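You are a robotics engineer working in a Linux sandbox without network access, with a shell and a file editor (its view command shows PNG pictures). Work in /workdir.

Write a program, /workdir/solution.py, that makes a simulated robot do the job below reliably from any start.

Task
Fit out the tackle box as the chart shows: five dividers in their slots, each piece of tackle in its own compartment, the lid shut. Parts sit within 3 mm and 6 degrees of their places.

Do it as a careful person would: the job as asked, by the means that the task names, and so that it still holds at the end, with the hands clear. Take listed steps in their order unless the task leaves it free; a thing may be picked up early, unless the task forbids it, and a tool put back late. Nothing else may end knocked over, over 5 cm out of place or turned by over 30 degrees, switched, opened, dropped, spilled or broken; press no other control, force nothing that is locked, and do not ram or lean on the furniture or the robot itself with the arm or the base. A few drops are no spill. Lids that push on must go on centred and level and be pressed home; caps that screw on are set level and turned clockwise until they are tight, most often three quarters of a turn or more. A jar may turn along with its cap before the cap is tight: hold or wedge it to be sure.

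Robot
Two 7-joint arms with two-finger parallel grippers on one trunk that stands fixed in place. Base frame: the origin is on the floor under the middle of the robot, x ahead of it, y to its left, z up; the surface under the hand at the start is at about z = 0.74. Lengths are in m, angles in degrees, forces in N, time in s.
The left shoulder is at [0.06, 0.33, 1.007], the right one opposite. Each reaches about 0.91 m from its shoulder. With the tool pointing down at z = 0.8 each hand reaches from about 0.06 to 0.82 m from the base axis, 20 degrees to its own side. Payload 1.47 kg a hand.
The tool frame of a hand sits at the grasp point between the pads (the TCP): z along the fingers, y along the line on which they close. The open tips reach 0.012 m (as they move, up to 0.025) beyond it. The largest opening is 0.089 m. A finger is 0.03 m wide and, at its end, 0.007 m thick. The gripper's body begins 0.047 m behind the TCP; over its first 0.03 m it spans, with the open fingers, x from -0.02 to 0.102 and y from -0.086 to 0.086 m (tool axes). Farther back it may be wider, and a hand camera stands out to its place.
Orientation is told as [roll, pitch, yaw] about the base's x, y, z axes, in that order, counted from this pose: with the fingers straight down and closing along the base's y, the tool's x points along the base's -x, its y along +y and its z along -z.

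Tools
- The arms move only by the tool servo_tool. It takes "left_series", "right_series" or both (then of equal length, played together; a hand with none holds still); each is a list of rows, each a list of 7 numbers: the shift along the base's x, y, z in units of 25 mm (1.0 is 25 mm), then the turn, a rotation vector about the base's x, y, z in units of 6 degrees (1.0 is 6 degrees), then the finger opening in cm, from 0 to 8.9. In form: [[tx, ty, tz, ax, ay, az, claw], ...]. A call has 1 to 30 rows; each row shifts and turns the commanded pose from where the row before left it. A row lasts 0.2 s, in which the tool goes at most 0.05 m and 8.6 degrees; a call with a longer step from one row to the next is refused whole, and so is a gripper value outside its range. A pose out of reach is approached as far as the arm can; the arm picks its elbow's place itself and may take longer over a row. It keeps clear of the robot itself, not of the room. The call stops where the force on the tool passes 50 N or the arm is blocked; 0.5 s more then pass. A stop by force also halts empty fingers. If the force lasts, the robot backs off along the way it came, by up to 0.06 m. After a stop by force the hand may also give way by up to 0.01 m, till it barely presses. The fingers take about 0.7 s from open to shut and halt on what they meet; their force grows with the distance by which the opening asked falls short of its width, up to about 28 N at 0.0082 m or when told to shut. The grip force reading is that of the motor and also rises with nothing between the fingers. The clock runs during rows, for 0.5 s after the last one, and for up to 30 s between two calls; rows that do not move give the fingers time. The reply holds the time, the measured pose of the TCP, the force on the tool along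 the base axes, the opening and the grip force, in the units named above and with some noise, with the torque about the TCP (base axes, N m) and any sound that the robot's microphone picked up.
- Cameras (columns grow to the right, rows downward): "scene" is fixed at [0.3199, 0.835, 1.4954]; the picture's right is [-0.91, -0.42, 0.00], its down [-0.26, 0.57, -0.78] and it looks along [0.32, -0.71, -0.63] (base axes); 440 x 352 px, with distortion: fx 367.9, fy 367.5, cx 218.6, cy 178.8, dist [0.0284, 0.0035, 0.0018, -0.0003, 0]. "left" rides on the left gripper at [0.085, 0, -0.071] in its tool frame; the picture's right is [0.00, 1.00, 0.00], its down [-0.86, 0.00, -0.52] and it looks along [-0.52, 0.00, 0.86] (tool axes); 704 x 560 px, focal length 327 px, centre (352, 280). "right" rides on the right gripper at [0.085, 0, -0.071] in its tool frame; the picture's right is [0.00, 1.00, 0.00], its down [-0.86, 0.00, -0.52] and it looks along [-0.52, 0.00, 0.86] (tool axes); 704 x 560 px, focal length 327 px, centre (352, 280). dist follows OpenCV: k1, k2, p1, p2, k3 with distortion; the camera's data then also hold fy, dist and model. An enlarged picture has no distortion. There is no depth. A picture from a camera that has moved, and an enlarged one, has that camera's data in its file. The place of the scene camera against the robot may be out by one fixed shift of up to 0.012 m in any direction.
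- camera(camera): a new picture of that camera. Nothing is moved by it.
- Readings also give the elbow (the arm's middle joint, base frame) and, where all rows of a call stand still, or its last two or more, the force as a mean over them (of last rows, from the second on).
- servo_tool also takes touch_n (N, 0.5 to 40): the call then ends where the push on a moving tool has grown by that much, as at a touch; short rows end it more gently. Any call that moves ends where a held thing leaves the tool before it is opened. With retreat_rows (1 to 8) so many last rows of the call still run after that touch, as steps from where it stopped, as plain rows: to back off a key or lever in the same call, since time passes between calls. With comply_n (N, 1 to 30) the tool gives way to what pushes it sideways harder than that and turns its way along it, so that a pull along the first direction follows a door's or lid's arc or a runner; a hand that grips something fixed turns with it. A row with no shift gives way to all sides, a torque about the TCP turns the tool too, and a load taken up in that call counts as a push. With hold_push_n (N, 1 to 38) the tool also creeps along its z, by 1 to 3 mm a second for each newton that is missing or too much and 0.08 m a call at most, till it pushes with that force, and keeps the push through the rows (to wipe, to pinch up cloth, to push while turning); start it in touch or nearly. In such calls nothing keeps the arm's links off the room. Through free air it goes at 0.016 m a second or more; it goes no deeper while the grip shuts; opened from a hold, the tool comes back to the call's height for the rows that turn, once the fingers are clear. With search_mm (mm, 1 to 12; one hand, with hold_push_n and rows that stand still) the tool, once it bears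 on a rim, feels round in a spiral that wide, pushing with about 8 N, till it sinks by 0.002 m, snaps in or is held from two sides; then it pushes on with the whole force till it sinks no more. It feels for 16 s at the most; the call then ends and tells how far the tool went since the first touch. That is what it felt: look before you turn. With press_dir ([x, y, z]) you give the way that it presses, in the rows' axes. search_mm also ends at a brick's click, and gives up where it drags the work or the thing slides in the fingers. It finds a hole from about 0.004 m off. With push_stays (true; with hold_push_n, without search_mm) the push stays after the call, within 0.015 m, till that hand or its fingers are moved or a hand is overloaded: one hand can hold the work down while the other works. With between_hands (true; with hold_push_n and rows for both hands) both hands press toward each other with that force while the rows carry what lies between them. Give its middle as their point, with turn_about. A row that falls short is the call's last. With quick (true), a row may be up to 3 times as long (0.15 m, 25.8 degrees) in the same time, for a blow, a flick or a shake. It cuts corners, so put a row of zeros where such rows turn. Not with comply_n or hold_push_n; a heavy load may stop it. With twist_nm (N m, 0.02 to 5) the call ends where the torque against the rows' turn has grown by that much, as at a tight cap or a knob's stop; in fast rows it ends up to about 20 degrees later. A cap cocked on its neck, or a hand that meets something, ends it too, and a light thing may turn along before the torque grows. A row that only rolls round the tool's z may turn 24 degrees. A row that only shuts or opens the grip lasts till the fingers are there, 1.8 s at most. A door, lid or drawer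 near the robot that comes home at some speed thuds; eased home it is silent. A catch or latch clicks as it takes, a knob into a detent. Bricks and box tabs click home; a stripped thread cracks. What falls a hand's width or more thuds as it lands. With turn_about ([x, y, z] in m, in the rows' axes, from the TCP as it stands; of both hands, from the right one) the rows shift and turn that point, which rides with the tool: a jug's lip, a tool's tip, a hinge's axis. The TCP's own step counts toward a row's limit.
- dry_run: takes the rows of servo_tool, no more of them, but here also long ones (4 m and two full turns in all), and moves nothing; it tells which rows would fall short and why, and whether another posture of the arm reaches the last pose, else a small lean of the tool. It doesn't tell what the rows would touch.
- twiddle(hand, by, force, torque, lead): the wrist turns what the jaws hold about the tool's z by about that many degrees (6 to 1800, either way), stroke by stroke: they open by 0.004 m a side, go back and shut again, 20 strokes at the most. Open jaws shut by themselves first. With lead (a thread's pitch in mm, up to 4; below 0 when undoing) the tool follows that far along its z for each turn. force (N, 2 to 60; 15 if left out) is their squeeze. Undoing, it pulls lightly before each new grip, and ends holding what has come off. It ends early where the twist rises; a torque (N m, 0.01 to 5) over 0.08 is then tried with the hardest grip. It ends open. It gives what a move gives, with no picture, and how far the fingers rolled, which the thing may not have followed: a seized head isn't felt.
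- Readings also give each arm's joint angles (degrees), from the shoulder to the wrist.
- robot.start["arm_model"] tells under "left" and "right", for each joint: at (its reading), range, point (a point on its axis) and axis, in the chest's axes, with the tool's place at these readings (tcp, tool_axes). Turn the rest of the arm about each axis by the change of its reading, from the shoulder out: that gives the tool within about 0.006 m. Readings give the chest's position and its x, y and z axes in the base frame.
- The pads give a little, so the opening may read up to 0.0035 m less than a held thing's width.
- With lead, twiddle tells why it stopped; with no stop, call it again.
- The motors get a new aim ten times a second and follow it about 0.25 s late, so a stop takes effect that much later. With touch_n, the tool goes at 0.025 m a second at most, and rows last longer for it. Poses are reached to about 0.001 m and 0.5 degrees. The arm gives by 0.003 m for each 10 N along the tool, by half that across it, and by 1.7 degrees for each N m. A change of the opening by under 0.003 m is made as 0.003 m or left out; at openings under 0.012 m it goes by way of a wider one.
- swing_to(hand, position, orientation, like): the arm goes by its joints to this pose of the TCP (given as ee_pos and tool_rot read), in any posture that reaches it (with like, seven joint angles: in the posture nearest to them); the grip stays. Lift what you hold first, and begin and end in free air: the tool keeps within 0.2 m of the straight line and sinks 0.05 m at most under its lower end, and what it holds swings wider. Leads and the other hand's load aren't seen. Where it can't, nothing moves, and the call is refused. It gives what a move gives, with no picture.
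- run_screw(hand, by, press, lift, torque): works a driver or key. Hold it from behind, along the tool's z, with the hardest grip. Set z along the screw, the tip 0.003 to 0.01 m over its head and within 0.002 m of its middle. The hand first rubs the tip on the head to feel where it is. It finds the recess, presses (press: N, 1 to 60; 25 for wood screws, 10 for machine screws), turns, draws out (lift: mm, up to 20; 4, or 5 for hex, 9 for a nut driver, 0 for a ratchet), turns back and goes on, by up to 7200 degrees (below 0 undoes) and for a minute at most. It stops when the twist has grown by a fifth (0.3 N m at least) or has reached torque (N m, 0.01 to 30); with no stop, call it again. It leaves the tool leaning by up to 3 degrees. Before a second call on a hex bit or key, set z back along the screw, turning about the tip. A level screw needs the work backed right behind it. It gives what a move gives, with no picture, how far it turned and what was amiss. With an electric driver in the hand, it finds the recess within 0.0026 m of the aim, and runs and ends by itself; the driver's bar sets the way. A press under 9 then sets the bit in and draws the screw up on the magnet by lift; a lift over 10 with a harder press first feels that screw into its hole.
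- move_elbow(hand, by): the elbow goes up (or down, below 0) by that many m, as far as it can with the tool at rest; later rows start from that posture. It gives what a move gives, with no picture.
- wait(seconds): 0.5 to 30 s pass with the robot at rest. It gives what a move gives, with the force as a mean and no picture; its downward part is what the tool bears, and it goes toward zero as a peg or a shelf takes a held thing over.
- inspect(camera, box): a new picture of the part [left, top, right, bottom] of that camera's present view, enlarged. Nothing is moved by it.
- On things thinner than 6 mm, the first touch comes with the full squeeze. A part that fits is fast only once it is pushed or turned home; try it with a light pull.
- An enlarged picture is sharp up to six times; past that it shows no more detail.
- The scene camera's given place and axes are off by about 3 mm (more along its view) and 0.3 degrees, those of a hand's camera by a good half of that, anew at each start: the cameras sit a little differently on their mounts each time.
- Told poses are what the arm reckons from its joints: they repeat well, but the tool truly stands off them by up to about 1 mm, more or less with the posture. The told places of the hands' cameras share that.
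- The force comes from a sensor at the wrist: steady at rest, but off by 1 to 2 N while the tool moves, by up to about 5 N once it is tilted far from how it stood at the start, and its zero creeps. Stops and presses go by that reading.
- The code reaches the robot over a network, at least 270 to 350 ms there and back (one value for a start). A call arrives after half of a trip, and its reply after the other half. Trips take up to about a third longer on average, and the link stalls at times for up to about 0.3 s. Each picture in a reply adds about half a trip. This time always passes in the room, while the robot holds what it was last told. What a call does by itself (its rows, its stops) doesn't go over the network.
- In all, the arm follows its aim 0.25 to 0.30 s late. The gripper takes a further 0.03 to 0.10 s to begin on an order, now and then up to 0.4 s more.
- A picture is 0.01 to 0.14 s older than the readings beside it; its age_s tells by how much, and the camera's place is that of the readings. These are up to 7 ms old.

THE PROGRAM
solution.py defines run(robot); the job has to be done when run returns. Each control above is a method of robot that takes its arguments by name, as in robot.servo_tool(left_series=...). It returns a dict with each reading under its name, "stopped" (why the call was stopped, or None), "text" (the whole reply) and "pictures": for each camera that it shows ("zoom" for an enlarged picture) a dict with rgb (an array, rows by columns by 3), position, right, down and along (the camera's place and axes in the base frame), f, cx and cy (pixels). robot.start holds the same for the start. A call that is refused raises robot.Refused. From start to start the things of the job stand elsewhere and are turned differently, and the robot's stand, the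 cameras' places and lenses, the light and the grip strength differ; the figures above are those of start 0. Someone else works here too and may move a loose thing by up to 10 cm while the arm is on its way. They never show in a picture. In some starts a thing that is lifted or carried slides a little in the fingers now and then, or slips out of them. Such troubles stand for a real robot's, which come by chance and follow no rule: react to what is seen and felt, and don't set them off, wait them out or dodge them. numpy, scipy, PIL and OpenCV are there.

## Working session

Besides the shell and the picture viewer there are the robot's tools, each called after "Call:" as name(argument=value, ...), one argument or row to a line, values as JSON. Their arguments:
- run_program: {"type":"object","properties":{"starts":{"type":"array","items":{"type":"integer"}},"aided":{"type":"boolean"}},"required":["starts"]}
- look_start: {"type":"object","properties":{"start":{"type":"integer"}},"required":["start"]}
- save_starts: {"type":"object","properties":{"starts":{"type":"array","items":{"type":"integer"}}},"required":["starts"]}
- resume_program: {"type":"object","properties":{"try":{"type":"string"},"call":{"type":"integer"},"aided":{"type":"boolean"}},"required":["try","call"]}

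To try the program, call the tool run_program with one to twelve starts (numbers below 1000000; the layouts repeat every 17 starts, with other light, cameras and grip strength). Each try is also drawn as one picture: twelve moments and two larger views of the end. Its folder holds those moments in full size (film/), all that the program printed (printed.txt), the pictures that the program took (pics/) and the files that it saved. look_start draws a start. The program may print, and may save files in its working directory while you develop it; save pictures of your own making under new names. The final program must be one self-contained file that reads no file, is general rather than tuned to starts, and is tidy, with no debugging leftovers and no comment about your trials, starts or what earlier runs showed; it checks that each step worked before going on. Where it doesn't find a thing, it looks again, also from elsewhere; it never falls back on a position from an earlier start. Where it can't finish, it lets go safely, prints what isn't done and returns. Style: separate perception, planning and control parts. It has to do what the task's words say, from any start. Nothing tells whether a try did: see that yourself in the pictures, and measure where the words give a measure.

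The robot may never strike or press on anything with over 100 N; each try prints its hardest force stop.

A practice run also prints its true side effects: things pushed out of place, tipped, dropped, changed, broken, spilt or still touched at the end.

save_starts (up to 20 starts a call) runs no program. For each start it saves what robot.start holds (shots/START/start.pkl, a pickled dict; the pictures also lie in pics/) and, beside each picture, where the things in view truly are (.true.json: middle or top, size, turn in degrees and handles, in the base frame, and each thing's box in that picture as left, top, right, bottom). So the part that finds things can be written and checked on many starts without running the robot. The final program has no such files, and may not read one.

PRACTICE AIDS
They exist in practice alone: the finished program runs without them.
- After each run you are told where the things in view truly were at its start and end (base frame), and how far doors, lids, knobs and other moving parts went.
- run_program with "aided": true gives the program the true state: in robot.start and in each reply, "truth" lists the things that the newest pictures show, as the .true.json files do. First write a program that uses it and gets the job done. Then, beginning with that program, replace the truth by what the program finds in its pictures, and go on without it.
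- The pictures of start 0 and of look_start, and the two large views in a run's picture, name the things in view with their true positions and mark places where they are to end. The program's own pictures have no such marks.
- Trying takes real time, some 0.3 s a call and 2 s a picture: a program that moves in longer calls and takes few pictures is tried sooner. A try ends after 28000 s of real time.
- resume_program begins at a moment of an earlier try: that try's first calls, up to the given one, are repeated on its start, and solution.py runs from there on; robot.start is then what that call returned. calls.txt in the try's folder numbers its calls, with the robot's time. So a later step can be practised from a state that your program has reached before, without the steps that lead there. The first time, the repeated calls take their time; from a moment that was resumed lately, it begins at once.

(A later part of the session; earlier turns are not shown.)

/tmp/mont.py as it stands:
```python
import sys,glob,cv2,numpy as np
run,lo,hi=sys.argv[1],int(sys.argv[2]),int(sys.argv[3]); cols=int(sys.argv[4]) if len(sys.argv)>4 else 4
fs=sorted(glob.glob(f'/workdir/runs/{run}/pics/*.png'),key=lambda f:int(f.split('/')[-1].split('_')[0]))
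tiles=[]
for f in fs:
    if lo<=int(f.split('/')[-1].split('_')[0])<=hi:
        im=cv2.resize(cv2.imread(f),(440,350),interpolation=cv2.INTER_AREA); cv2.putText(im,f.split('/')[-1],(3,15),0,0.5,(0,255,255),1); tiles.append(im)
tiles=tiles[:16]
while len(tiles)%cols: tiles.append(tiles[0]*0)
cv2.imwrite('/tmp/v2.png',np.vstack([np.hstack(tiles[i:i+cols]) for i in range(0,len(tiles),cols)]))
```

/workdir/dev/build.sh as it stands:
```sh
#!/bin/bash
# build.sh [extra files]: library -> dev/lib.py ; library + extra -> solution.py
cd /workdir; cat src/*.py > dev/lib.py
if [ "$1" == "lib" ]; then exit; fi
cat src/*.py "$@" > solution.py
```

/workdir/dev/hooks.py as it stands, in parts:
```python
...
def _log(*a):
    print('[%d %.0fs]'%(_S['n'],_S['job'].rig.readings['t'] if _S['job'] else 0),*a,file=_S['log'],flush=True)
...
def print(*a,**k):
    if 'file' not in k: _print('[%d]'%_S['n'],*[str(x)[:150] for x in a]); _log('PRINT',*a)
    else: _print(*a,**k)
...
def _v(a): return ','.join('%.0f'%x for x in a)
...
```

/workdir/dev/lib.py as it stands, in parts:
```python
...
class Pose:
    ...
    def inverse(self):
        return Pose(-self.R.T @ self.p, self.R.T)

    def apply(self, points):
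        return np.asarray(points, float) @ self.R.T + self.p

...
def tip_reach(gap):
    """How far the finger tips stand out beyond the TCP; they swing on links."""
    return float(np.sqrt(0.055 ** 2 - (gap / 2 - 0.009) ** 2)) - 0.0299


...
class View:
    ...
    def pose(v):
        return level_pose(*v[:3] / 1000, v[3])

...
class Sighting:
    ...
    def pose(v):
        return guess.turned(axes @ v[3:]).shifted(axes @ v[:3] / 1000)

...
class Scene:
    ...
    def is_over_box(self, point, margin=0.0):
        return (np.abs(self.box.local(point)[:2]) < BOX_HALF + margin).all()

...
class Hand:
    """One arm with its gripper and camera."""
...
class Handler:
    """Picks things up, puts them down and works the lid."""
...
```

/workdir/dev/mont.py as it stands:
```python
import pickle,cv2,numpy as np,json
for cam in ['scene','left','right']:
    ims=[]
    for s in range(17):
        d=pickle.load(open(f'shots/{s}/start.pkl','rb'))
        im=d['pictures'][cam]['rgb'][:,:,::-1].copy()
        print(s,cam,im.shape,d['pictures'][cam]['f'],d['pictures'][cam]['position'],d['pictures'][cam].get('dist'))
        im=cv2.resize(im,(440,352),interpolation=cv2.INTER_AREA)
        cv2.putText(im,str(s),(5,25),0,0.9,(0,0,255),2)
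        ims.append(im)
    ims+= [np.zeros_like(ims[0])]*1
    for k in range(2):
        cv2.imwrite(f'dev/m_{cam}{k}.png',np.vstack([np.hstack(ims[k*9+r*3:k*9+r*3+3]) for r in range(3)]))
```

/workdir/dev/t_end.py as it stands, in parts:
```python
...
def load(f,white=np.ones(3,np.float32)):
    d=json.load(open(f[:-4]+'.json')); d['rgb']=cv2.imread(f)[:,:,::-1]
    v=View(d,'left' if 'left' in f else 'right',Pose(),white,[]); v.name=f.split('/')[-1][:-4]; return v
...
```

View /tmp/v2.png

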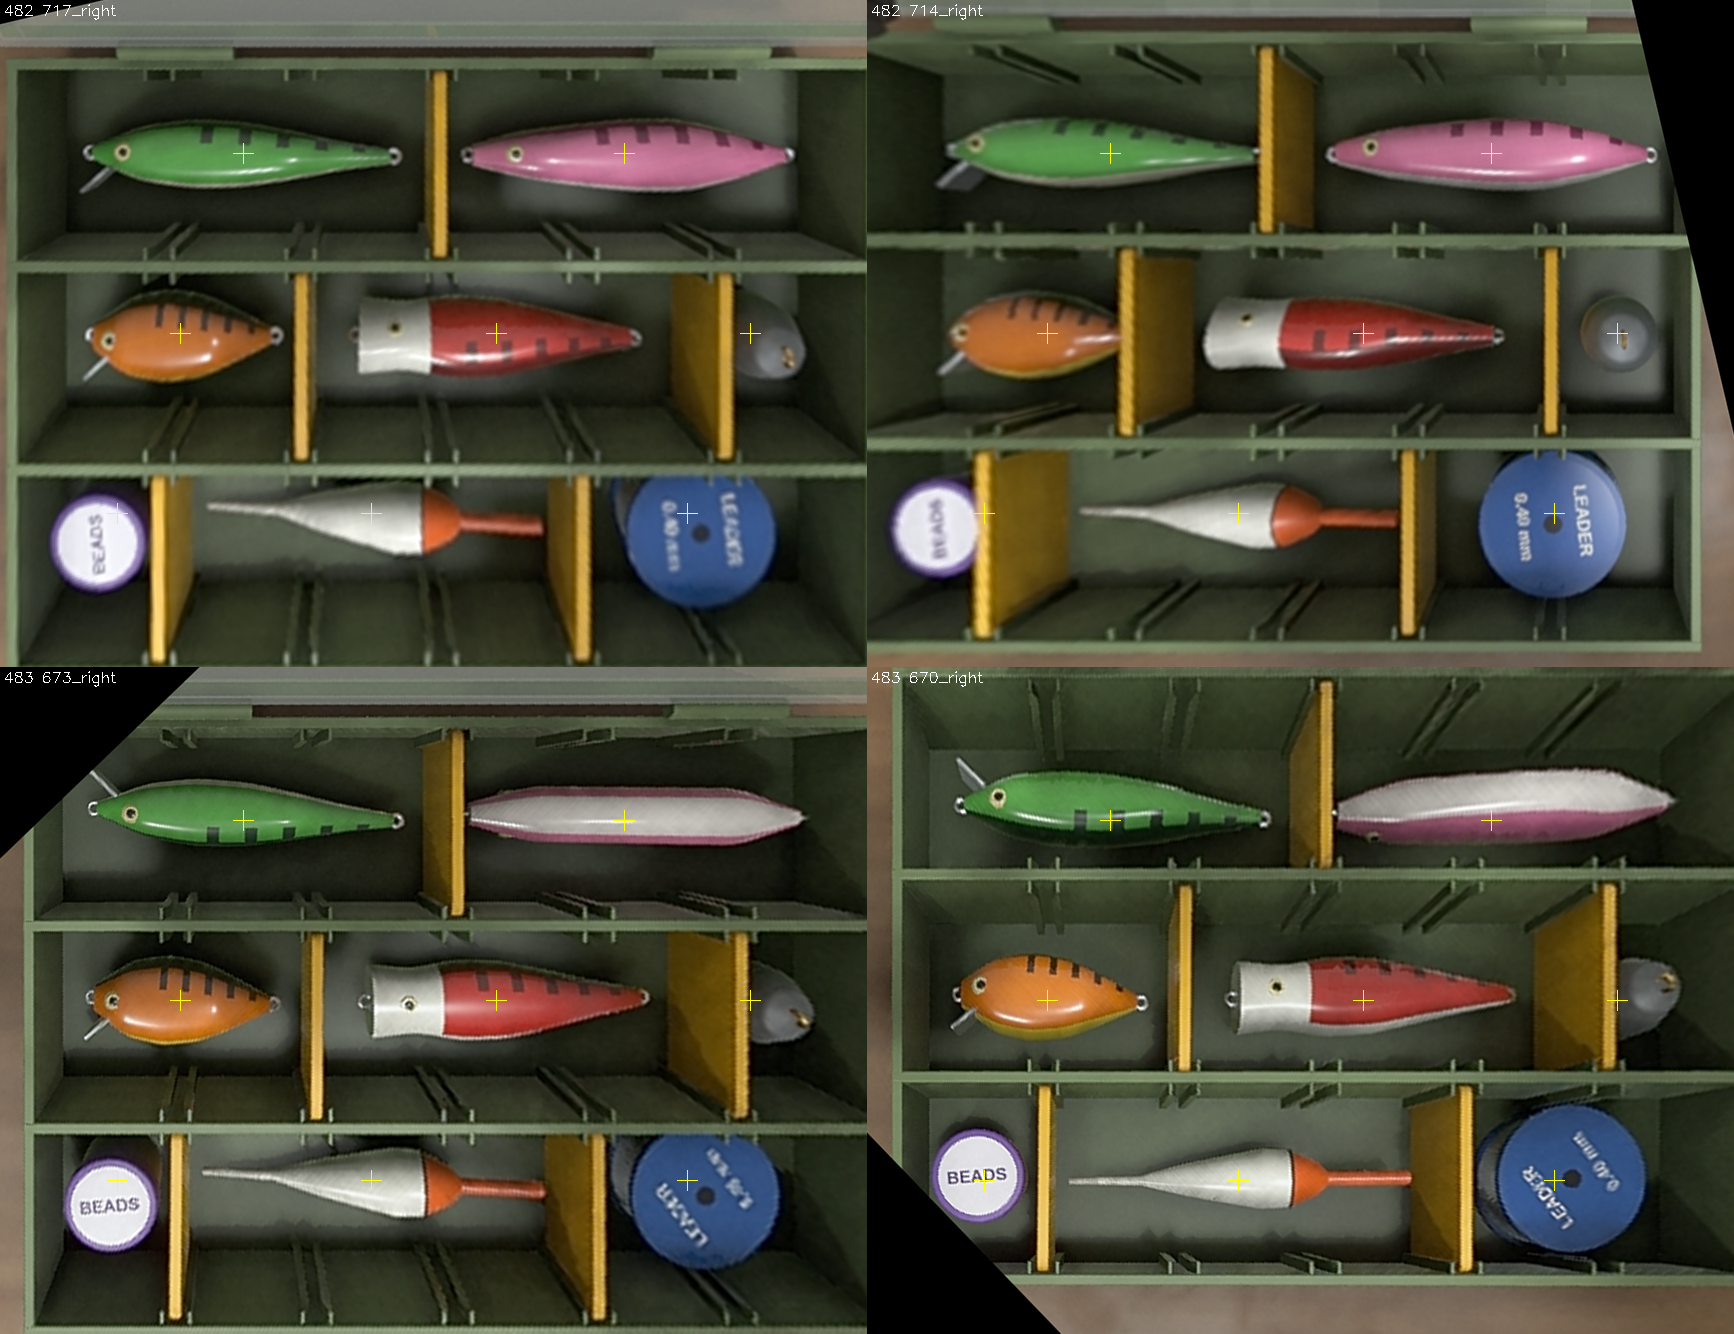

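View /workdir/start0/pics/000_scene.png

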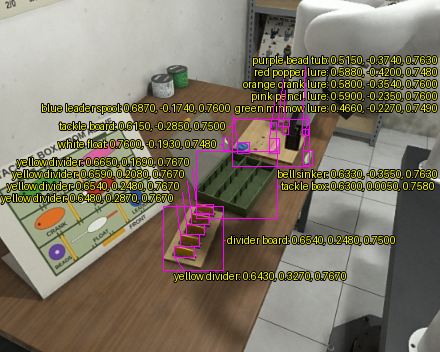

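View /workdir/start0/pics/000_left.png

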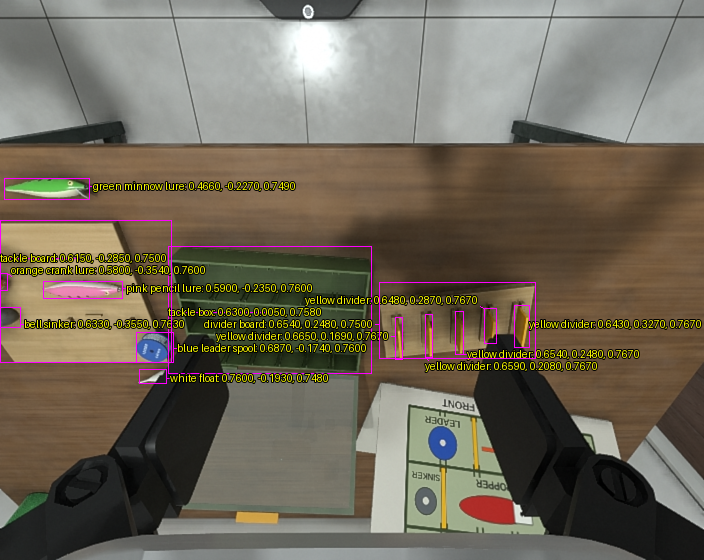

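```bash
cd /workdir; ls shots | head -3; f=$(ls shots/*/pics/*left*.true.json | head -1); python3 -c "
import json,sys
for t in json.load(open('$f')): print(t)
" | cut -c1-330 | head -20; python3 /tmp/mont.py 074_start483 18 20 2
```

```text
0
1
10
time_s
things
```

```bash
cd /workdir; python3 - <<'E'
import cv2
im=cv2.imread('runs/074_start483/pics/020_left.png'); cv2.imwrite('/tmp/v2.png',cv2.resize(cv2.rotate(im,cv2.ROTATE_180),None,fx=1.6,fy=1.6,interpolation=cv2.INTER_CUBIC))
E
```

```text
(no output)
```

View /tmp/v2.png

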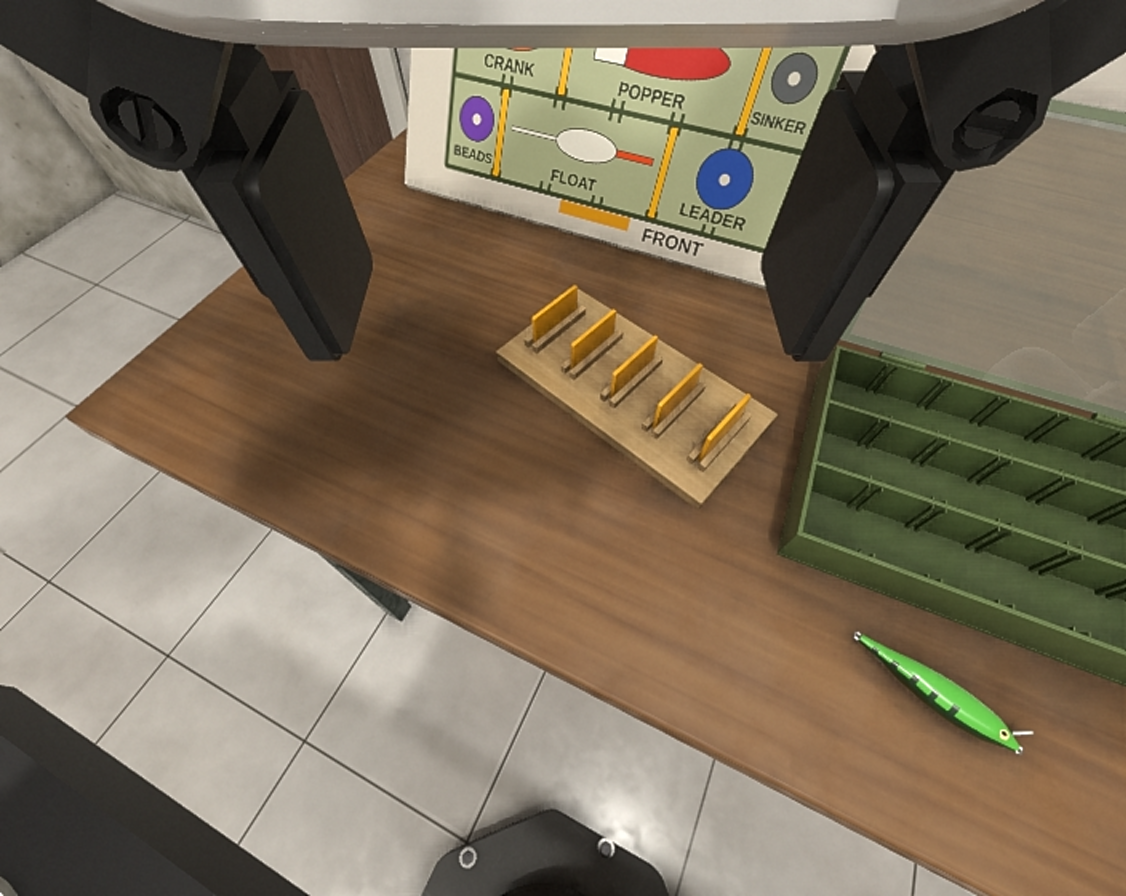

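```bash
cd /workdir; cat > dev/x51.py <<'E'

_pk0=Handler.pick
def _pk1(self,hand,thing,grasp):
    g=grasp.load.pose.inverse(); tip=g.apply([0,0,tip_reach(grasp.load.width)])
    _log('PICK',thing.kind.name,'tip in thing',_v(tip*1000),'closing',g.R[:,1].round(2),'along',g.R[:,2].round(2),'w %.1f'%(1000*grasp.load.width),'inbox',self.scene.is_over_box(thing.pose.p),'z %.0f'%(1000*thing.pose.p[2]))
    return _pk0(self,hand,thing,grasp)
Handler.pick=_pk1
_ho=Hand.holds
def _ho1(self,w):
    r=_ho(self,w)
    if not r: _log('  not held: gap',self.gap,'want %.4f'%w)
    return r
Hand.holds=_ho1
E
dev/build.sh dev/hooks.py dev/x51.py
```

```text
(no output)
```

Call:
run_program(
  starts=[486,487,488,489,490,491,492,494,495,500],
  aided=true,
)

```text
start 486: the program ran to its end; ended at 1053 s after 592 calls; force stops 0; side effects: none; picture: runs/075_start486/film.png
truly, at the start (base frame, m): tackle box middle [0.481, -0.006, 0.758], turned -93.0 degrees; yellow divider middle [0.467, 0.344, 0.767], turned -96.0 degrees; yellow divider middle [0.463, 0.304, 0.767], turned -96.0 degrees; yellow divider middle [0.459, 0.264, 0.767], turned -96.0 degrees; yellow divider middle [0.455, 0.225, 0.767], turned -96.0 degrees; yellow divider middle [0.451, 0.185, 0.767], turned -96.0 degrees; green minnow lure middle [0.293, -0.26, 0.748], turned 103.0 degrees; pink pencil lure middle [0.44, -0.235, 0.76], turned -90.0 degrees; orange crank lure middle [0.43, -0.354, 0.76], turned -90.0 degrees; red popper lure middle [0.438, -0.441, 0.748], turned -60.0 degrees; bell sinker middle [0.483, -0.355, 0.763], turned -90.0 degrees; purple bead tub middle [0.592, -0.297, 0.751], turned -78.0 degrees; white float middle [0.615, -0.413, 0.748], turned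 64.0 degrees; blue leader spool middle [0.598, -0.178, 0.748], turned 121.0 degrees; tackle box lid middle [0.615, -0.014, 0.847], turned to 125.0 degrees (shut 0.0, open 125.0); tackle board middle [0.465, -0.285, 0.75], turned -90.0 degrees
truly, at the end (base frame, m): tackle box middle [0.476, -0.007, 0.758], turned -94.0 degrees; yellow divider middle [0.427, 0.071, 0.759], turned -94.0 degrees; yellow divider middle [0.479, 0.03, 0.759], turned -94.0 degrees; yellow divider middle [0.53, -0.011, 0.759], turned 86.0 degrees; yellow divider middle [0.42, -0.042, 0.759], turned -94.0 degrees; yellow divider middle [0.472, -0.083, 0.759], turned -94.0 degrees; green minnow lure middle [0.535, 0.047, 0.752], turned -94.0 degrees; pink pencil lure middle [0.527, -0.067, 0.752], turned -93.0 degrees; orange crank lure middle [0.481, 0.069, 0.752], turned -94.0 degrees; red popper lure middle [0.474, -0.025, 0.752], turned -92.0 degrees; bell sinker middle [0.47, -0.103, 0.755], turned 118.0 degrees; purple bead tub middle [0.429, 0.09, 0.755], turned -85.0 degrees; white float middle [0.423, 0.016, 0.752], turned -93.0 degrees; blue leader spool middle [0.417, -0.08, 0.752], turned 102.0 degrees; tackle board middle [0.465, -0.285, 0.75], turned -90.0 degrees; divider board middle [0.458, 0.256, 0.75], turned -96.0 degrees
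truly, parts that move: tackle box lid turns from 0 (shut) to 125 (open) degrees: 125 at the start, -0 to 125 on the way, -0 at the end
[188] drag minnow True 1 532,59,838 y-3 l0 6s
[235] drag pencil True 1 524,-70,838 y87 l0 6s
[252] drag pencil True 1 523,-70,837 y-93 l0 5s
[301] drag crank True 1 478,70,837 y87 l0 6s
[526] Setback: the leader spool didn't go in.
[530] set down leader spool 340,0,751
END min 1,1,1 y0 t0 | pen 1,1,1 y1 t0 | cra -0,0,1 y0 t0 | pop -1,1,1 y2 t0 | sin 1,-1,0 t0 | bea 0,-1,1 t0 | flo -0,0,0 y1 t19 | lea 0,-1,1 t0 lid []
[592] The tackle box is fitted out and shut.
calls 592 t 1052.9 real 644

start 487: the program ran to its end; ended at 978 s after 528 calls; force stops 0; side effects: none; picture: runs/075_start487/film.png
truly, at the start (base frame, m): tackle box middle [0.638, -0.003, 0.758], turned -93.0 degrees; yellow divider middle [0.605, 0.333, 0.767], turned -91.0 degrees; yellow divider middle [0.604, 0.293, 0.767], turned -91.0 degrees; yellow divider middle [0.604, 0.253, 0.767], turned -91.0 degrees; yellow divider middle [0.603, 0.213, 0.767], turned -91.0 degrees; yellow divider middle [0.602, 0.173, 0.767], turned -91.0 degrees; green minnow lure middle [0.463, -0.209, 0.748], turned 131.0 degrees; pink pencil lure middle [0.614, -0.234, 0.76], turned -96.0 degrees; orange crank lure middle [0.591, -0.351, 0.76], turned -96.0 degrees; red popper lure middle [0.763, -0.297, 0.748], turned -96.0 degrees; bell sinker middle [0.644, -0.358, 0.763], turned -96.0 degrees; purple bead tub middle [0.448, -0.291, 0.751], turned -151.0 degrees; white float middle [0.486, -0.133, 0.748], turned 177.0 degrees; blue leader spool middle [0.736, -0.415, 0.758], turned 115.0 degrees; divider board middle [0.604, 0.253, 0.75],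 turned -91.0 degrees; tackle box lid middle [0.772, -0.009, 0.847], turned to 125.0 degrees (shut 0.0, open 125.0)
truly, at the end (base frame, m): tackle box middle [0.626, 0.001, 0.758], turned -93.0 degrees; yellow divider middle [0.577, 0.079, 0.759], turned -93.0 degrees; yellow divider middle [0.629, 0.038, 0.759], turned -93.0 degrees; yellow divider middle [0.681, -0.002, 0.759], turned 87.0 degrees; yellow divider middle [0.571, -0.034, 0.759], turned -93.0 degrees; yellow divider middle [0.623, -0.075, 0.759], turned 87.0 degrees; green minnow lure middle [0.683, 0.055, 0.752], turned -93.0 degrees; pink pencil lure middle [0.677, -0.06, 0.752], turned -93.0 degrees; orange crank lure middle [0.631, 0.078, 0.752], turned -97.0 degrees; red popper lure middle [0.626, -0.019, 0.752], turned -94.0 degrees; bell sinker middle [0.622, -0.094, 0.755], turned 150.0 degrees; purple bead tub middle [0.578, 0.099, 0.755], turned 59.0 degrees; white float middle [0.573, 0.023, 0.752], turned -93.0 degrees; blue leader spool middle [0.569, -0.073, 0.752], turned 134.0 degrees; divider board middle [0.604, 0.259, 0.75], turned -91.0 degrees; tackle board middle [0.633, -0.286, 0.75], turned -96.0 degrees
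truly, parts that move: tackle box lid turns from 0 (shut) to 125 (open) degrees: 125 at the start, -0 to 125 on the way, -0 at the end
[196] drag minnow True 1 687,67,837 y-2 l15 6s
[244] drag pencil True 1 679,-65,837 y87 l0 5s
[260] drag pencil True 1 678,-66,836 y-93 l0 5s
[448] drag popper True 7 764,-281,832 y118 l0 8s
[489] drag popper True 1 628,20,836 y87 l0 6s
END min 0,-0,1 y0 t0 | pen 0,-1,1 y0 t0 | cra 1,1,1 y-4 t0 | pop 1,-1,1 y-1 t0 | sin 1,-0,0 t0 | bea 1,0,1 t0 | flo -0,0,0 y0 t19 | lea 1,-1,1 t0 lid []
[528] The tackle box is fitted out and shut.
calls 528 t 977.9 real 606

start 488: the program ran to its end; ended at 1022 s after 521 calls; force stops 0; side effects: none; picture: runs/075_start488/film.png
truly, at the start (base frame, m): tackle box middle [0.57, 0.017, 0.758], turned -93.0 degrees; yellow divider middle [0.566, 0.338, 0.767], turned -92.0 degrees; yellow divider middle [0.564, 0.298, 0.767], turned -92.0 degrees; yellow divider middle [0.563, 0.258, 0.767], turned -92.0 degrees; yellow divider middle [0.561, 0.218, 0.767], turned -92.0 degrees; yellow divider middle [0.56, 0.178, 0.767], turned -92.0 degrees; green minnow lure middle [0.723, -0.165, 0.748], turned -32.0 degrees; pink pencil lure middle [0.54, -0.235, 0.76], turned -90.0 degrees; orange crank lure middle [0.53, -0.354, 0.76], turned -90.0 degrees; red popper lure middle [0.709, -0.313, 0.748], turned 81.0 degrees; bell sinker middle [0.583, -0.355, 0.763], turned -90.0 degrees; purple bead tub middle [0.411, -0.241, 0.751], turned 105.0 degrees; white float middle [0.434, -0.383, 0.751], turned -175.0 degrees; blue leader spool middle [0.624, -0.426, 0.748], turned 40.0 degrees; tackle board middle [0.565, -0.285, 0.75], turned -90.0 degrees; tackle box lid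 middle [0.705, 0.01, 0.847], turned to 125.0 degrees (shut 0.0, open 125.0)
truly, at the end (base frame, m): tackle box middle [0.563, 0.017, 0.758], turned -93.0 degrees; yellow divider middle [0.513, 0.095, 0.759], turned -93.0 degrees; yellow divider middle [0.565, 0.055, 0.759], turned -93.0 degrees; yellow divider middle [0.617, 0.015, 0.759], turned 87.0 degrees; yellow divider middle [0.507, -0.018, 0.759], turned -93.0 degrees; yellow divider middle [0.559, -0.058, 0.759], turned -93.0 degrees; green minnow lure middle [0.619, 0.073, 0.752], turned -92.0 degrees; pink pencil lure middle [0.614, -0.042, 0.752], turned -93.0 degrees; orange crank lure middle [0.567, 0.095, 0.752], turned -95.0 degrees; red popper lure middle [0.562, -0.001, 0.752], turned -93.0 degrees; purple bead tub middle [0.513, 0.115, 0.755], turned -157.0 degrees; white float middle [0.51, 0.038, 0.752], turned -96.0 degrees; blue leader spool middle [0.504, -0.056, 0.752], turned -66.0 degrees; tackle board middle [0.565, -0.285, 0.75], turned -90.0 degrees; divider board middle [0.563, 0.259, 0.75], turned -92.0 degrees
truly, parts that move: tackle box lid turns from 0 (shut) to 125 (open) degrees: 125 at the start, -0 to 125 on the way, -0 at the end
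[220] drag pencil True 1 616,-46,837 y-3 l0 7s
[237] drag pencil True 1 616,-46,837 y87 l0 5s
[429] set down bead tub 430,19,752
[451] set down bead tub 432,20,755
END min -1,2,1 y1 t0 | pen 0,1,1 y0 t0 | cra -0,2,1 y-2 t0 | pop -0,1,1 y0 t0 | sin -0,-0,0 t0 | bea -1,0,1 t0 | flo -0,-1,0 y-3 t19 | lea -1,0,1 t0 lid []
[521] The tackle box is fitted out and shut.
calls 521 t 1021.7 real 614

start 489: the program ran to its end; ended at 1696 s after 828 calls; force stops 0; side effects: kit leader on the floor; picture: runs/075_start489/film.png
truly, at the start (base frame, m): tackle box middle [0.635, 0.07, 0.758], turned -99.0 degrees; yellow divider middle [0.624, 0.396, 0.767], turned -89.0 degrees; yellow divider middle [0.624, 0.356, 0.767], turned -89.0 degrees; yellow divider middle [0.625, 0.316, 0.767], turned -89.0 degrees; yellow divider middle [0.625, 0.276, 0.767], turned -89.0 degrees; yellow divider middle [0.625, 0.236, 0.767], turned -89.0 degrees; green minnow lure middle [0.473, -0.232, 0.748], turned -120.0 degrees; pink pencil lure middle [0.588, -0.162, 0.76], turned -89.0 degrees; orange crank lure middle [0.579, -0.281, 0.76], turned -89.0 degrees; red popper lure middle [0.456, -0.044, 0.748], turned 119.0 degrees; bell sinker middle [0.632, -0.281, 0.763], turned -89.0 degrees; purple bead tub middle [0.702, -0.224, 0.763], turned -108.0 degrees; white float middle [0.709, -0.352, 0.748], turned -145.0 degrees; blue leader spool middle [0.518, -0.333, 0.758], turned 172.0 degrees; tackle board middle [0.614, -0.212, 0.75], turned -89.0 degrees; tackle box lid middle [0.768, 0.05, 0.847], turned to 125.0 degrees (shut 0.0, open 125.0)
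truly, at the end (base frame, m): tackle box middle [0.626, 0.071, 0.758], turned -98.0 degrees; yellow divider middle [0.583, 0.153, 0.759], turned -98.0 degrees; yellow divider middle [0.632, 0.109, 0.759], turned -98.0 degrees; yellow divider middle [0.679, 0.063, 0.759], turned 82.0 degrees; yellow divider middle [0.567, 0.041, 0.759], turned -98.0 degrees; yellow divider middle [0.615, -0.004, 0.759], turned -98.0 degrees; green minnow lure middle [0.688, 0.12, 0.752], turned -98.0 degrees; pink pencil lure middle [0.67, 0.006, 0.752], turned -98.0 degrees; orange crank lure middle [0.638, 0.146, 0.752], turned -99.0 degrees; red popper lure middle [0.623, 0.054, 0.752], turned -97.0 degrees; bell sinker middle [0.613, -0.023, 0.755], turned 128.0 degrees; purple bead tub middle [0.586, 0.174, 0.755], turned 139.0 degrees; white float middle [0.575, 0.098, 0.752], turned -97.0 degrees; blue leader spool middle [-0.533, 0.899, 0.021], turned 155.0 degrees; divider board middle [0.625, 0.317, 0.75], turned -89.0 degrees; tackle board middle [0.614, -0.212, 0.75], turned -89.0 degrees
truly, parts that move: tackle box lid turns from 0 (shut) to 125 (open) degrees: 125 at the start, 125 to 125 on the way, 125 at the end
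[189] drag minnow True 1 694,134,837 y82 l0 8s
[240] drag pencil True 1 672,4,836 y81 l0 6s
[257] drag pencil True 1 671,3,836 y-98 l0 6s
[312] drag crank True 1 640,150,837 y81 l0 6s
[368] Setback: the fingers missed the sinker.
[417] drag sinker True 1 613,-22,844 y0 l0 5s
[463] drag bead tub True 1 584,176,844 y180 l15 5s
[581] Setback: the leader spool slipped out.
[649] Setback: the leader spool wasn't found.
[703] Setback: the leader spool wasn't found.
[763] Setback: the leader spool wasn't found.
[817] Setback: the leader spool wasn't found.
END min 1,-0,1 y0 t0 | pen -1,-1,1 y0 t0 | cra 1,-0,1 y-1 t0 | pop -1,2,1 y1 t0 | sin 0,0,0 t0 | bea 0,2,1 t0 | flo -0,1,0 y1 t19 | lea -1209,735,-730 t90 lid [125.0]
[828] Not done: the leader spool; the lid.
calls 828 t 1695.4 real 981

start 490: the program ran to its end; ended at 996 s after 496 calls; force stops 0; side effects: none; picture: runs/075_start490/film.png
truly, at the start (base frame, m): tackle box middle [0.541, 0.023, 0.758], turned -83.0 degrees; yellow divider middle [0.539, 0.348, 0.767], turned -96.0 degrees; yellow divider middle [0.534, 0.309, 0.767], turned -96.0 degrees; yellow divider middle [0.53, 0.269, 0.767], turned -96.0 degrees; yellow divider middle [0.526, 0.229, 0.767], turned -96.0 degrees; yellow divider middle [0.522, 0.189, 0.767], turned -96.0 degrees; green minnow lure middle [0.621, -0.241, 0.76], turned 101.0 degrees; pink pencil lure middle [0.49, -0.235, 0.76], turned -90.0 degrees; orange crank lure middle [0.48, -0.354, 0.76], turned -90.0 degrees; red popper lure middle [0.372, -0.103, 0.748], turned 8.0 degrees; bell sinker middle [0.533, -0.355, 0.763], turned -90.0 degrees; purple bead tub middle [0.656, -0.33, 0.751], turned 122.0 degrees; white float middle [0.471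, -0.47, 0.748], turned 83.0 degrees; blue leader spool middle [0.691, -0.153, 0.748], turned -3.0 degrees; tackle box lid middle [0.675, 0.038, 0.847], turned to 125.0 degrees (shut 0.0, open 125.0); tackle board middle [0.515, -0.285, 0.75], turned -90.0 degrees
truly, at the end (base frame, m): tackle box middle [0.538, 0.02, 0.758], turned -83.0 degrees; yellow divider middle [0.475, 0.089, 0.759], turned -84.0 degrees; yellow divider middle [0.533, 0.057, 0.759], turned -83.0 degrees; yellow divider middle [0.591, 0.026, 0.759], turned 97.0 degrees; yellow divider middle [0.488, -0.023, 0.759], turned -83.0 degrees; yellow divider middle [0.546, -0.055, 0.759], turned -83.0 degrees; green minnow lure middle [0.585, 0.083, 0.752], turned -83.0 degrees; pink pencil lure middle [0.598, -0.031, 0.752], turned -83.0 degrees; orange crank lure middle [0.528, 0.095, 0.752], turned -83.0 degrees; red popper lure middle [0.538, 0.003, 0.752], turned -85.0 degrees; bell sinker middle [0.548, -0.075, 0.755], turned -129.0 degrees; purple bead tub middle [0.473, 0.107, 0.755], turned 7.0 degrees; white float middle [0.482, 0.032, 0.752], turned -83.0 degrees; blue leader spool middle [0.492, -0.062, 0.752], turned -85.0 degrees; tackle board middle [0.515, -0.285, 0.75], turned -90.0 degrees; divider board middle [0.53, 0.269, 0.75], turned -96.0 degrees
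truly, parts that move: tackle box lid turns from 0 (shut) to 125 (open) degrees: 125 at the start, -0 to 125 on the way, -0 at the end
[189] drag minnow True 1 584,94,836 y7 l0 9s
[242] drag pencil True 1 595,-36,837 y97 l0 7s
[293] drag crank True 1 527,99,838 y96 l0 8s
END min 0,-0,1 y0 t0 | pen -1,-1,1 y0 t0 | cra -1,-0,1 y0 t0 | pop -2,2,1 y-2 t0 | sin -2,-1,0 t0 | bea 0,-1,1 t0 | flo -0,-0,0 y0 t19 | lea -2,0,1 t0 lid []
[496] The tackle box is fitted out and shut.
calls 496 t 995.4 real 577

start 491: the program ran to its end; ended at 2376 s after 1154 calls; force stops 0; side effects: none; picture: runs/075_start491/film.png
truly, at the start (base frame, m): tackle box middle [0.631, -0.041, 0.758], turned -110.0 degrees; yellow divider middle [0.615, 0.3, 0.767], turned -90.0 degrees; yellow divider middle [0.615, 0.26, 0.767], turned -90.0 degrees; yellow divider middle [0.615, 0.22, 0.767], turned -90.0 degrees; yellow divider middle [0.615, 0.18, 0.767], turned -90.0 degrees; yellow divider middle [0.615, 0.14, 0.767], turned -90.0 degrees; green minnow lure middle [0.479, -0.428, 0.748], turned -90.0 degrees; pink pencil lure middle [0.59, -0.285, 0.76], turned -90.0 degrees; orange crank lure middle [0.58, -0.404, 0.76], turned -90.0 degrees; red popper lure middle [0.746, -0.366, 0.748], turned 95.0 degrees; bell sinker middle [0.633, -0.405, 0.763], turned -90.0 degrees; purple bead tub middle [0.464, -0.145, 0.751], turned -125.0 degrees; white float middle [0.776, -0.233, 0.748], turned -29.0 degrees; blue leader spool middle [0.53, -0.335, 0.76], turned -128.0 degrees; divider board middle [0.615, 0.22, 0.75], turned -90.0 degrees; tackle board middle [0.615, -0.335, 0.75], turned -90.0 degrees
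truly, at the end (base frame, m): tackle box middle [0.62, -0.036, 0.758], turned -110.0 degrees; yellow divider middle [0.595, 0.053, 0.759], turned -110.0 degrees; yellow divider middle [0.633, -0.001, 0.759], turned -110.0 degrees; yellow divider middle [0.672, -0.054, 0.759], turned 70.0 degrees; yellow divider middle [0.557, -0.053, 0.759], turned -110.0 degrees; yellow divider middle [0.596, -0.107, 0.759], turned -110.0 degrees; green minnow lure middle [0.69, 0.001, 0.752], turned -110.0 degrees; pink pencil lure middle [0.652, -0.11, 0.752], turned -110.0 degrees; orange crank lure middle [0.646, 0.036, 0.752], turned -110.0 degrees; red popper lure middle [0.614, -0.053, 0.752], turned -109.0 degrees; bell sinker middle [0.589, -0.125, 0.755], turned 171.0 degrees; purple bead tub middle [0.601, 0.071, 0.755], turned -164.0 degrees; white float middle [0.751, -0.196, 0.748], turned 15.0 degrees; blue leader spool middle [0.543, -0.09, 0.752], turned 18.0 degrees; tackle board middle [0.615, -0.335, 0.75], turned -90.0 degrees; divider board middle [0.615, 0.213, 0.75], turned -90.0 degrees
truly, parts that move: tackle box lid turns from 0 (shut) to 125 (open) degrees: 125 at the start, -0 to 125 on the way, -0 at the end
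05,6,836 y-20 l15 6s
[204] drag minnow True 1 703,13,839 y-67 l21 6s
[251] drag pencil True 1 657,-116,837 y70 l0 6s
[268] drag pencil True 1 658,-118,837 y-110 l0 6s
[320] drag crank True 1 657,33,838 y69 l0 8s
[352] Setback: the fingers missed the sinker.
[434] drag bead tub True 1 610,67,843 y0 l0 5s
[499] drag popper True 7 745,-382,832 y-120 l0 8s
[542] Setback: the fingers missed the float.
[550] Setback: no way to take the float was found.
[566] Setback: the fingers missed the float.
[596] Setback: the float slipped out.
[674] Setback: the float wasn't found.
[821] Setback: the fingers missed the divider.
[837] Setback: the fingers missed the divider.
[846] Setback: the divider has moved.
[864] Setback: the fingers missed the divider.
[873] Setback: the divider has moved.
[884] Setback: the divider has moved.
[893] Setback: the divider has moved.
[902] Setback: the divider has moved.
[916] Setback: the fingers were blocked at the divider.
[925] Setback: the divider has moved.
[934] Setback: the divider has moved.
[949] Setback: the fingers missed the divider.
[978] Setback: the fingers missed the divider.
[993] Setback: the fingers missed the divider.
[1050] Setback: the minnow wasn't found.
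[1104] Setback: the crank wasn't found.
 for x, y, pitch in places)))
  File "solution.py", line 2254, in views_from
    self.mover.travel(hand, hand.reach.within(pose), WIDE_OPEN)
    ~~~~~~~~~~~~~~~~~^^^^^^^^^^^^^^^^^^^^^^^^^^^^^^^^^^^^^^^^^^
  File "solution.py", line 2170, in travel
    stopped = hand.move(*route, gap=gap) if route else "it has no free way"
              ~~~~~~~~~^^^^^^^^^^^^^^^^^
  File "solution.py", line 2131, in move
    return self.play(poses, [self.asked_gap if gap is None else gap] * len(poses), **options)
           ~~~~~~~~~^^^^^^^^^^^^^^^^^^^^^^^^^^^^^^^^^^^^^^^^^^^^^^^^^^^^^^^^^^^^^^^^^^^^^^^^^
  File "solution.py", line 2124, in play
    reply = self.rig.call("servo_tool", **{f"{self.side}_series": rows}, **options)
  File "solution.py", line 2968, in _c
    if _S['n']==_S.get('limit',1150): raise KeyboardInterrupt
                                      ^^^^^^^^^^^^^^^^^^^^^^^
KeyboardInterrupt

END min -1,1,1 y0 t0 | pen 1,-1,1 y0 t0 | cra -0,0,1 y0 t0 | pop 0,1,1 y1 t0 | sin 1,1,0 t0 | bea -0,-1,1 t0 | flo 232,-124,-4 y125 t161 | lea 0,-1,1 t0 lid [-0.0]
[1155] Not done: the divider in lane 1, slot 1; the minnow; the crank; the popper; the sinker; the bead tub; the float; the leader spool; the lid.
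calls 1155 t 2375.8 real 1321

start 492: the program ran to its end; ended at 936 s after 527 calls; force stops 0; side effects: none; picture: runs/075_start492/film.png
truly, at the start (base frame, m): tackle box middle [0.593, -0.033, 0.758], turned -89.0 degrees; yellow divider middle [0.534, 0.339, 0.767], turned -80.0 degrees; yellow divider middle [0.54, 0.299, 0.767], turned -80.0 degrees; yellow divider middle [0.547, 0.26, 0.767], turned -80.0 degrees; yellow divider middle [0.554, 0.22, 0.767], turned -80.0 degrees; yellow divider middle [0.561, 0.181, 0.767], turned -80.0 degrees; green minnow lure middle [0.689, -0.442, 0.748], turned 4.0 degrees; pink pencil lure middle [0.54, -0.235, 0.76], turned -90.0 degrees; orange crank lure middle [0.53, -0.354, 0.76], turned -90.0 degrees; red popper lure middle [0.615, -0.212, 0.762], turned -117.0 degrees; bell sinker middle [0.583, -0.355, 0.763], turned -90.0 degrees; purple bead tub middle [0.459, -0.088, 0.751], turned 39.0 degrees; white float middle [0.749, -0.36, 0.748], turned 135.0 degrees; blue leader spool middle [0.459, -0.374, 0.76], turned -92.0 degrees; tackle board middle [0.565, -0.285, 0.75], turned -90.0 degrees; tackle box lid middle [0.727, -0.03, 0.847], turned to 125.0 degrees (shut 0.0, open 125.0)
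truly, at the end (base frame, m): tackle box middle [0.588, -0.036, 0.758], turned -89.0 degrees; yellow divider middle [0.532, 0.038, 0.759], turned -89.0 degrees; yellow divider middle [0.587, 0.001, 0.759], turned -89.0 degrees; yellow divider middle [0.642, -0.035, 0.759], turned 91.0 degrees; yellow divider middle [0.535, -0.075, 0.759], turned -89.0 degrees; yellow divider middle [0.59, -0.112, 0.759], turned 91.0 degrees; green minnow lure middle [0.64, 0.021, 0.752], turned -87.0 degrees; pink pencil lure middle [0.642, -0.093, 0.752], turned -88.0 degrees; orange crank lure middle [0.585, 0.041, 0.752], turned -89.0 degrees; red popper lure middle [0.589, -0.055, 0.752], turned -90.0 degrees; bell sinker middle [0.59, -0.131, 0.755], turned -167.0 degrees; purple bead tub middle [0.533, 0.056, 0.755], turned 10.0 degrees; white float middle [0.534, -0.018, 0.752], turned -89.0 degrees; blue leader spool middle [0.535, -0.114, 0.752], turned -136.0 degrees; tackle board middle [0.565, -0.285, 0.75], turned -90.0 degrees; divider board middle [0.548, 0.255, 0.75], turned -81.0 degrees
truly, parts that move: tackle box lid turns from 0 (shut) to 125 (open) degrees: 125 at the start, -0 to 125 on the way, -0 at the end
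[219] drag pencil True 1 644,-95,837 y91 l0 5s
[235] drag pencil True 1 644,-95,837 y-89 l0 5s
[251] drag pencil True 1 644,-95,837 y1 l0 6s
[269] drag pencil True 1 639,-92,836 y-43 l0 7s
[285] drag pencil True 1 643,-95,836 y46 l0 6s
[334] drag crank True 1 586,43,836 y91 l0 7s
END min -1,-1,1 y2 t0 | pen -1,-1,1 y1 t0 | cra -2,1,1 y0 t0 | pop 1,-0,1 y-1 t0 | sin 0,-0,0 t0 | bea 1,-2,1 t0 | flo 0,0,0 y0 t19 | lea -0,-1,1 t0 lid []
[527] The tackle box is fitted out and shut.
calls 527 t 936.3 real 588

start 494: the program ran to its end; ended at 1000 s after 566 calls; force stops 0; side effects: none; picture: runs/075_start494/film.png
truly, at the start (base frame, m): tackle box middle [0.592, -0.021, 0.758], turned -90.0 degrees; yellow divider middle [0.565, 0.3, 0.767], turned -90.0 degrees; yellow divider middle [0.565, 0.26, 0.767], turned -90.0 degrees; yellow divider middle [0.565, 0.22, 0.767], turned -90.0 degrees; yellow divider middle [0.565, 0.18, 0.767], turned -90.0 degrees; yellow divider middle [0.565, 0.14, 0.767], turned -90.0 degrees; green minnow lure middle [0.432, -0.373, 0.748], turned -76.0 degrees; pink pencil lure middle [0.54, -0.285, 0.76], turned -90.0 degrees; orange crank lure middle [0.53, -0.404, 0.76], turned -90.0 degrees; red popper lure middle [0.522, -0.494, 0.748], turned 38.0 degrees; bell sinker middle [0.583, -0.405, 0.763], turned -90.0 degrees; purple bead tub middle [0.405, -0.122, 0.751], turned -123.0 degrees; white float middle [0.703, -0.292, 0.749], turned -170.0 degrees; blue leader spool middle [0.68, -0.417, 0.758], turned 121.0 degrees; divider board middle [0.565, 0.22, 0.75], turned -90.0 degrees; tackle box lid middle [0.727, -0.021, 0.847], turned to 125.0 degrees (shut 0.0, open 125.0)
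truly, at the end (base frame, m): tackle box middle [0.588, -0.023, 0.758], turned -90.0 degrees; yellow divider middle [0.534, 0.052, 0.759], turned -90.0 degrees; yellow divider middle [0.588, 0.015, 0.759], turned -90.0 degrees; yellow divider middle [0.642, -0.023, 0.759], turned 90.0 degrees; yellow divider middle [0.534, -0.061, 0.759], turned -90.0 degrees; yellow divider middle [0.588, -0.099, 0.759], turned -90.0 degrees; green minnow lure middle [0.642, 0.034, 0.752], turned -92.0 degrees; pink pencil lure middle [0.642, -0.08, 0.752], turned -90.0 degrees; orange crank lure middle [0.589, 0.053, 0.752], turned -90.0 degrees; red popper lure middle [0.589, -0.043, 0.752], turned -90.0 degrees; purple bead tub middle [0.535, 0.071, 0.755], turned -174.0 degrees; white float middle [0.532, -0.003, 0.752], turned -92.0 degrees; blue leader spool middle [0.533, -0.1, 0.752], turned 119.0 degrees; tackle board middle [0.565, -0.335, 0.75], turned -90.0 degrees; divider board middle [0.565, 0.22, 0.75], turned -90.0 degrees
truly, parts that move: tackle box lid turns from 0 (shut) to 125 (open) degrees: 125 at the start, -0 to 125 on the way, -0 at the end
[194] drag pencil True 1 640,-83,836 y90 l0 7s
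[210] drag pencil True 1 640,-83,836 y-90 l0 5s
[258] drag crank True 1 588,57,836 y89 l0 5s
[307] drag popper True 1 588,-24,836 y89 l0 5s
[354] drag sinker True 1 587,-117,843 y180 l0 5s
[400] drag bead tub True 1 533,74,841 y0 l0 5s
[479] drag leader spool True 1 532,-99,836 y0 l0 5s
[501] set down minnow 450,-29,748
END min 0,-0,1 y-2 t0 | pen 0,0,1 y0 t0 | cra 1,-0,1 y0 t0 | pop 1,-1,1 y0 t0 | bea 1,-1,1 t0 | flo -2,1,0 y-2 t19 | lea -1,-1,1 t0 lid [-0.0]
[566] The tackle box is fitted out and shut.
calls 566 t 999.8 real 613

start 495: the program ran to its end; ended at 977 s after 511 calls; force stops 0; side effects: none; picture: runs/075_start495/film.png
truly, at the start (base frame, m): tackle box middle [0.518, 0.013, 0.758], turned -85.0 degrees; yellow divider middle [0.523, 0.347, 0.767], turned -101.0 degrees; yellow divider middle [0.515, 0.308, 0.767], turned -101.0 degrees; yellow divider middle [0.508, 0.269, 0.767], turned -101.0 degrees; yellow divider middle [0.5, 0.23, 0.767], turned -101.0 degrees; yellow divider middle [0.492, 0.19, 0.767], turned -101.0 degrees; green minnow lure middle [0.434, -0.44, 0.748], turned 11.0 degrees; pink pencil lure middle [0.49, -0.235, 0.76], turned -90.0 degrees; orange crank lure middle [0.48, -0.354, 0.76], turned -90.0 degrees; red popper lure middle [0.379, -0.087, 0.748], turned -86.0 degrees; bell sinker middle [0.533, -0.355, 0.763], turned -90.0 degrees; purple bead tub middle [0.43, -0.183, 0.763], turned -149.0 degrees; white float middle [0.671, -0.182, 0.748], turned 26.0 degrees; blue leader spool middle [0.598, -0.442, 0.748], turned -54.0 degrees; tackle board middle [0.515, -0.285, 0.75], turned -90.0 degrees; divider board middle [0.508, 0.269, 0.75], turned -101.0 degrees
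truly, at the end (base frame, m): tackle box middle [0.513, 0.012, 0.758], turned -86.0 degrees; yellow divider middle [0.454, 0.084, 0.759], turned -86.0 degrees; yellow divider middle [0.511, 0.05, 0.759], turned -86.0 degrees; yellow divider middle [0.567, 0.016, 0.759], turned 94.0 degrees; yellow divider middle [0.462, -0.029, 0.759], turned -86.0 degrees; yellow divider middle [0.518, -0.063, 0.759], turned -86.0 degrees; green minnow lure middle [0.563, 0.073, 0.752], turned -86.0 degrees; pink pencil lure middle [0.569, -0.042, 0.752], turned -86.0 degrees; orange crank lure middle [0.507, 0.088, 0.752], turned -86.0 degrees; red popper lure middle [0.514, -0.006, 0.752], turned -85.0 degrees; bell sinker middle [0.519, -0.082, 0.755], turned -131.0 degrees; purple bead tub middle [0.452, 0.103, 0.755], turned -173.0 degrees; white float middle [0.458, 0.027, 0.752], turned -86.0 degrees; blue leader spool middle [0.464, -0.067, 0.752], turned -85.0 degrees; tackle board middle [0.515, -0.285, 0.75], turned -90.0 degrees; divider board middle [0.508, 0.269, 0.75], turned -101.0 degrees
truly, parts that move: tackle box lid turns from 0 (shut) to 125 (open) degrees: 125 at the start, -0 to 125 on the way, -0 at the end
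[189] drag minnow True 1 562,87,838 y94 l0 6s
[241] drag pencil True 1 569,-45,837 y4 l0 6s
[433] Setback: the leader spool slipped out.
[448] Setback: the leader spool slipped out.
END min 0,0,1 y0 t0 | pen -2,-1,1 y0 t0 | cra -1,0,1 y0 t0 | pop -0,1,1 y1 t0 | sin -1,1,0 t0 | bea -1,0,1 t0 | flo 0,-0,0 y0 t19 | lea -0,1,1 t0 lid []
[511] The tackle box is fitted out and shut.
calls 511 t 977.2 real 590

start 500: the program ran to its end; ended at 933 s after 491 calls; force stops 0; side effects: none; picture: runs/075_start500/film.png
truly, at the start (base frame, m): tackle box middle [0.539, -0.085, 0.758], turned -88.0 degrees; yellow divider middle [0.56, 0.242, 0.767], turned -107.0 degrees; yellow divider middle [0.548, 0.203, 0.767], turned -107.0 degrees; yellow divider middle [0.536, 0.165, 0.767], turned -107.0 degrees; yellow divider middle [0.525, 0.127, 0.767], turned -107.0 degrees; yellow divider middle [0.513, 0.089, 0.767], turned -107.0 degrees; green minnow lure middle [0.408, -0.071, 0.748], turned 75.0 degrees; pink pencil lure middle [0.49, -0.335, 0.76], turned -90.0 degrees; orange crank lure middle [0.48, -0.454, 0.76], turned -90.0 degrees; red popper lure middle [0.697, -0.265, 0.748], turned 74.0 degrees; bell sinker middle [0.533, -0.455, 0.763], turned -90.0 degrees; purple bead tub middle [0.362, -0.337, 0.751], turned -42.0 degrees; white float middle [0.409, -0.254, 0.748], turned 4.0 degrees; blue leader spool middle [0.644, -0.415, 0.754], turned 34.0 degrees; divider board middle [0.536, 0.165, 0.75], turned -107.0 degrees; tackle box lid middle [0.673, -0.08, 0.847], turned to 125.0 degrees (shut 0.0, open 125.0)
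truly, at the end (base frame, m): tackle box middle [0.534, -0.084, 0.758], turned -88.0 degrees; yellow divider middle [0.478, -0.01, 0.759], turned -88.0 degrees; yellow divider middle [0.533, -0.046, 0.759], turned -88.0 degrees; yellow divider middle [0.588, -0.082, 0.759], turned 92.0 degrees; yellow divider middle [0.481, -0.123, 0.759], turned -88.0 degrees; yellow divider middle [0.536, -0.159, 0.759], turned 92.0 degrees; green minnow lure middle [0.586, -0.023, 0.752], turned -88.0 degrees; pink pencil lure middle [0.59, -0.14, 0.752], turned -88.0 degrees; orange crank lure middle [0.532, -0.006, 0.752], turned -90.0 degrees; red popper lure middle [0.535, -0.102, 0.752], turned -89.0 degrees; bell sinker middle [0.537, -0.179, 0.755], turned 104.0 degrees; purple bead tub middle [0.478, 0.009, 0.755], turned -80.0 degrees; white float middle [0.481, -0.066, 0.752], turned -88.0 degrees; blue leader spool middle [0.482, -0.161, 0.752], turned 36.0 degrees; tackle board middle [0.515, -0.385, 0.75], turned -90.0 degrees; divider board middle [0.538, 0.171, 0.75], turned -106.0 degrees
truly, parts that move: tackle box lid turns from 0 (shut) to 125 (open) degrees: 125 at the start, -0 to 125 on the way, -0 at the end
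[224] drag pencil True 1 590,-144,836 y92 l0 6s
[240] drag pencil True 1 590,-144,837 y-88 l0 6s
[382] drag bead tub True 1 478,8,842 y-0 l0 6s
END min 0,2,1 y0 t0 | pen 0,-1,1 y0 t0 | cra 1,2,1 y-2 t0 | pop 0,1,1 y-1 t0 | sin -0,-0,0 t0 | bea 1,-0,1 t0 | flo 2,1,0 y0 t19 | lea -1,1,1 t0 lid []
[491] The tackle box is fitted out and shut.
calls 491 t 932.7 real 591
```

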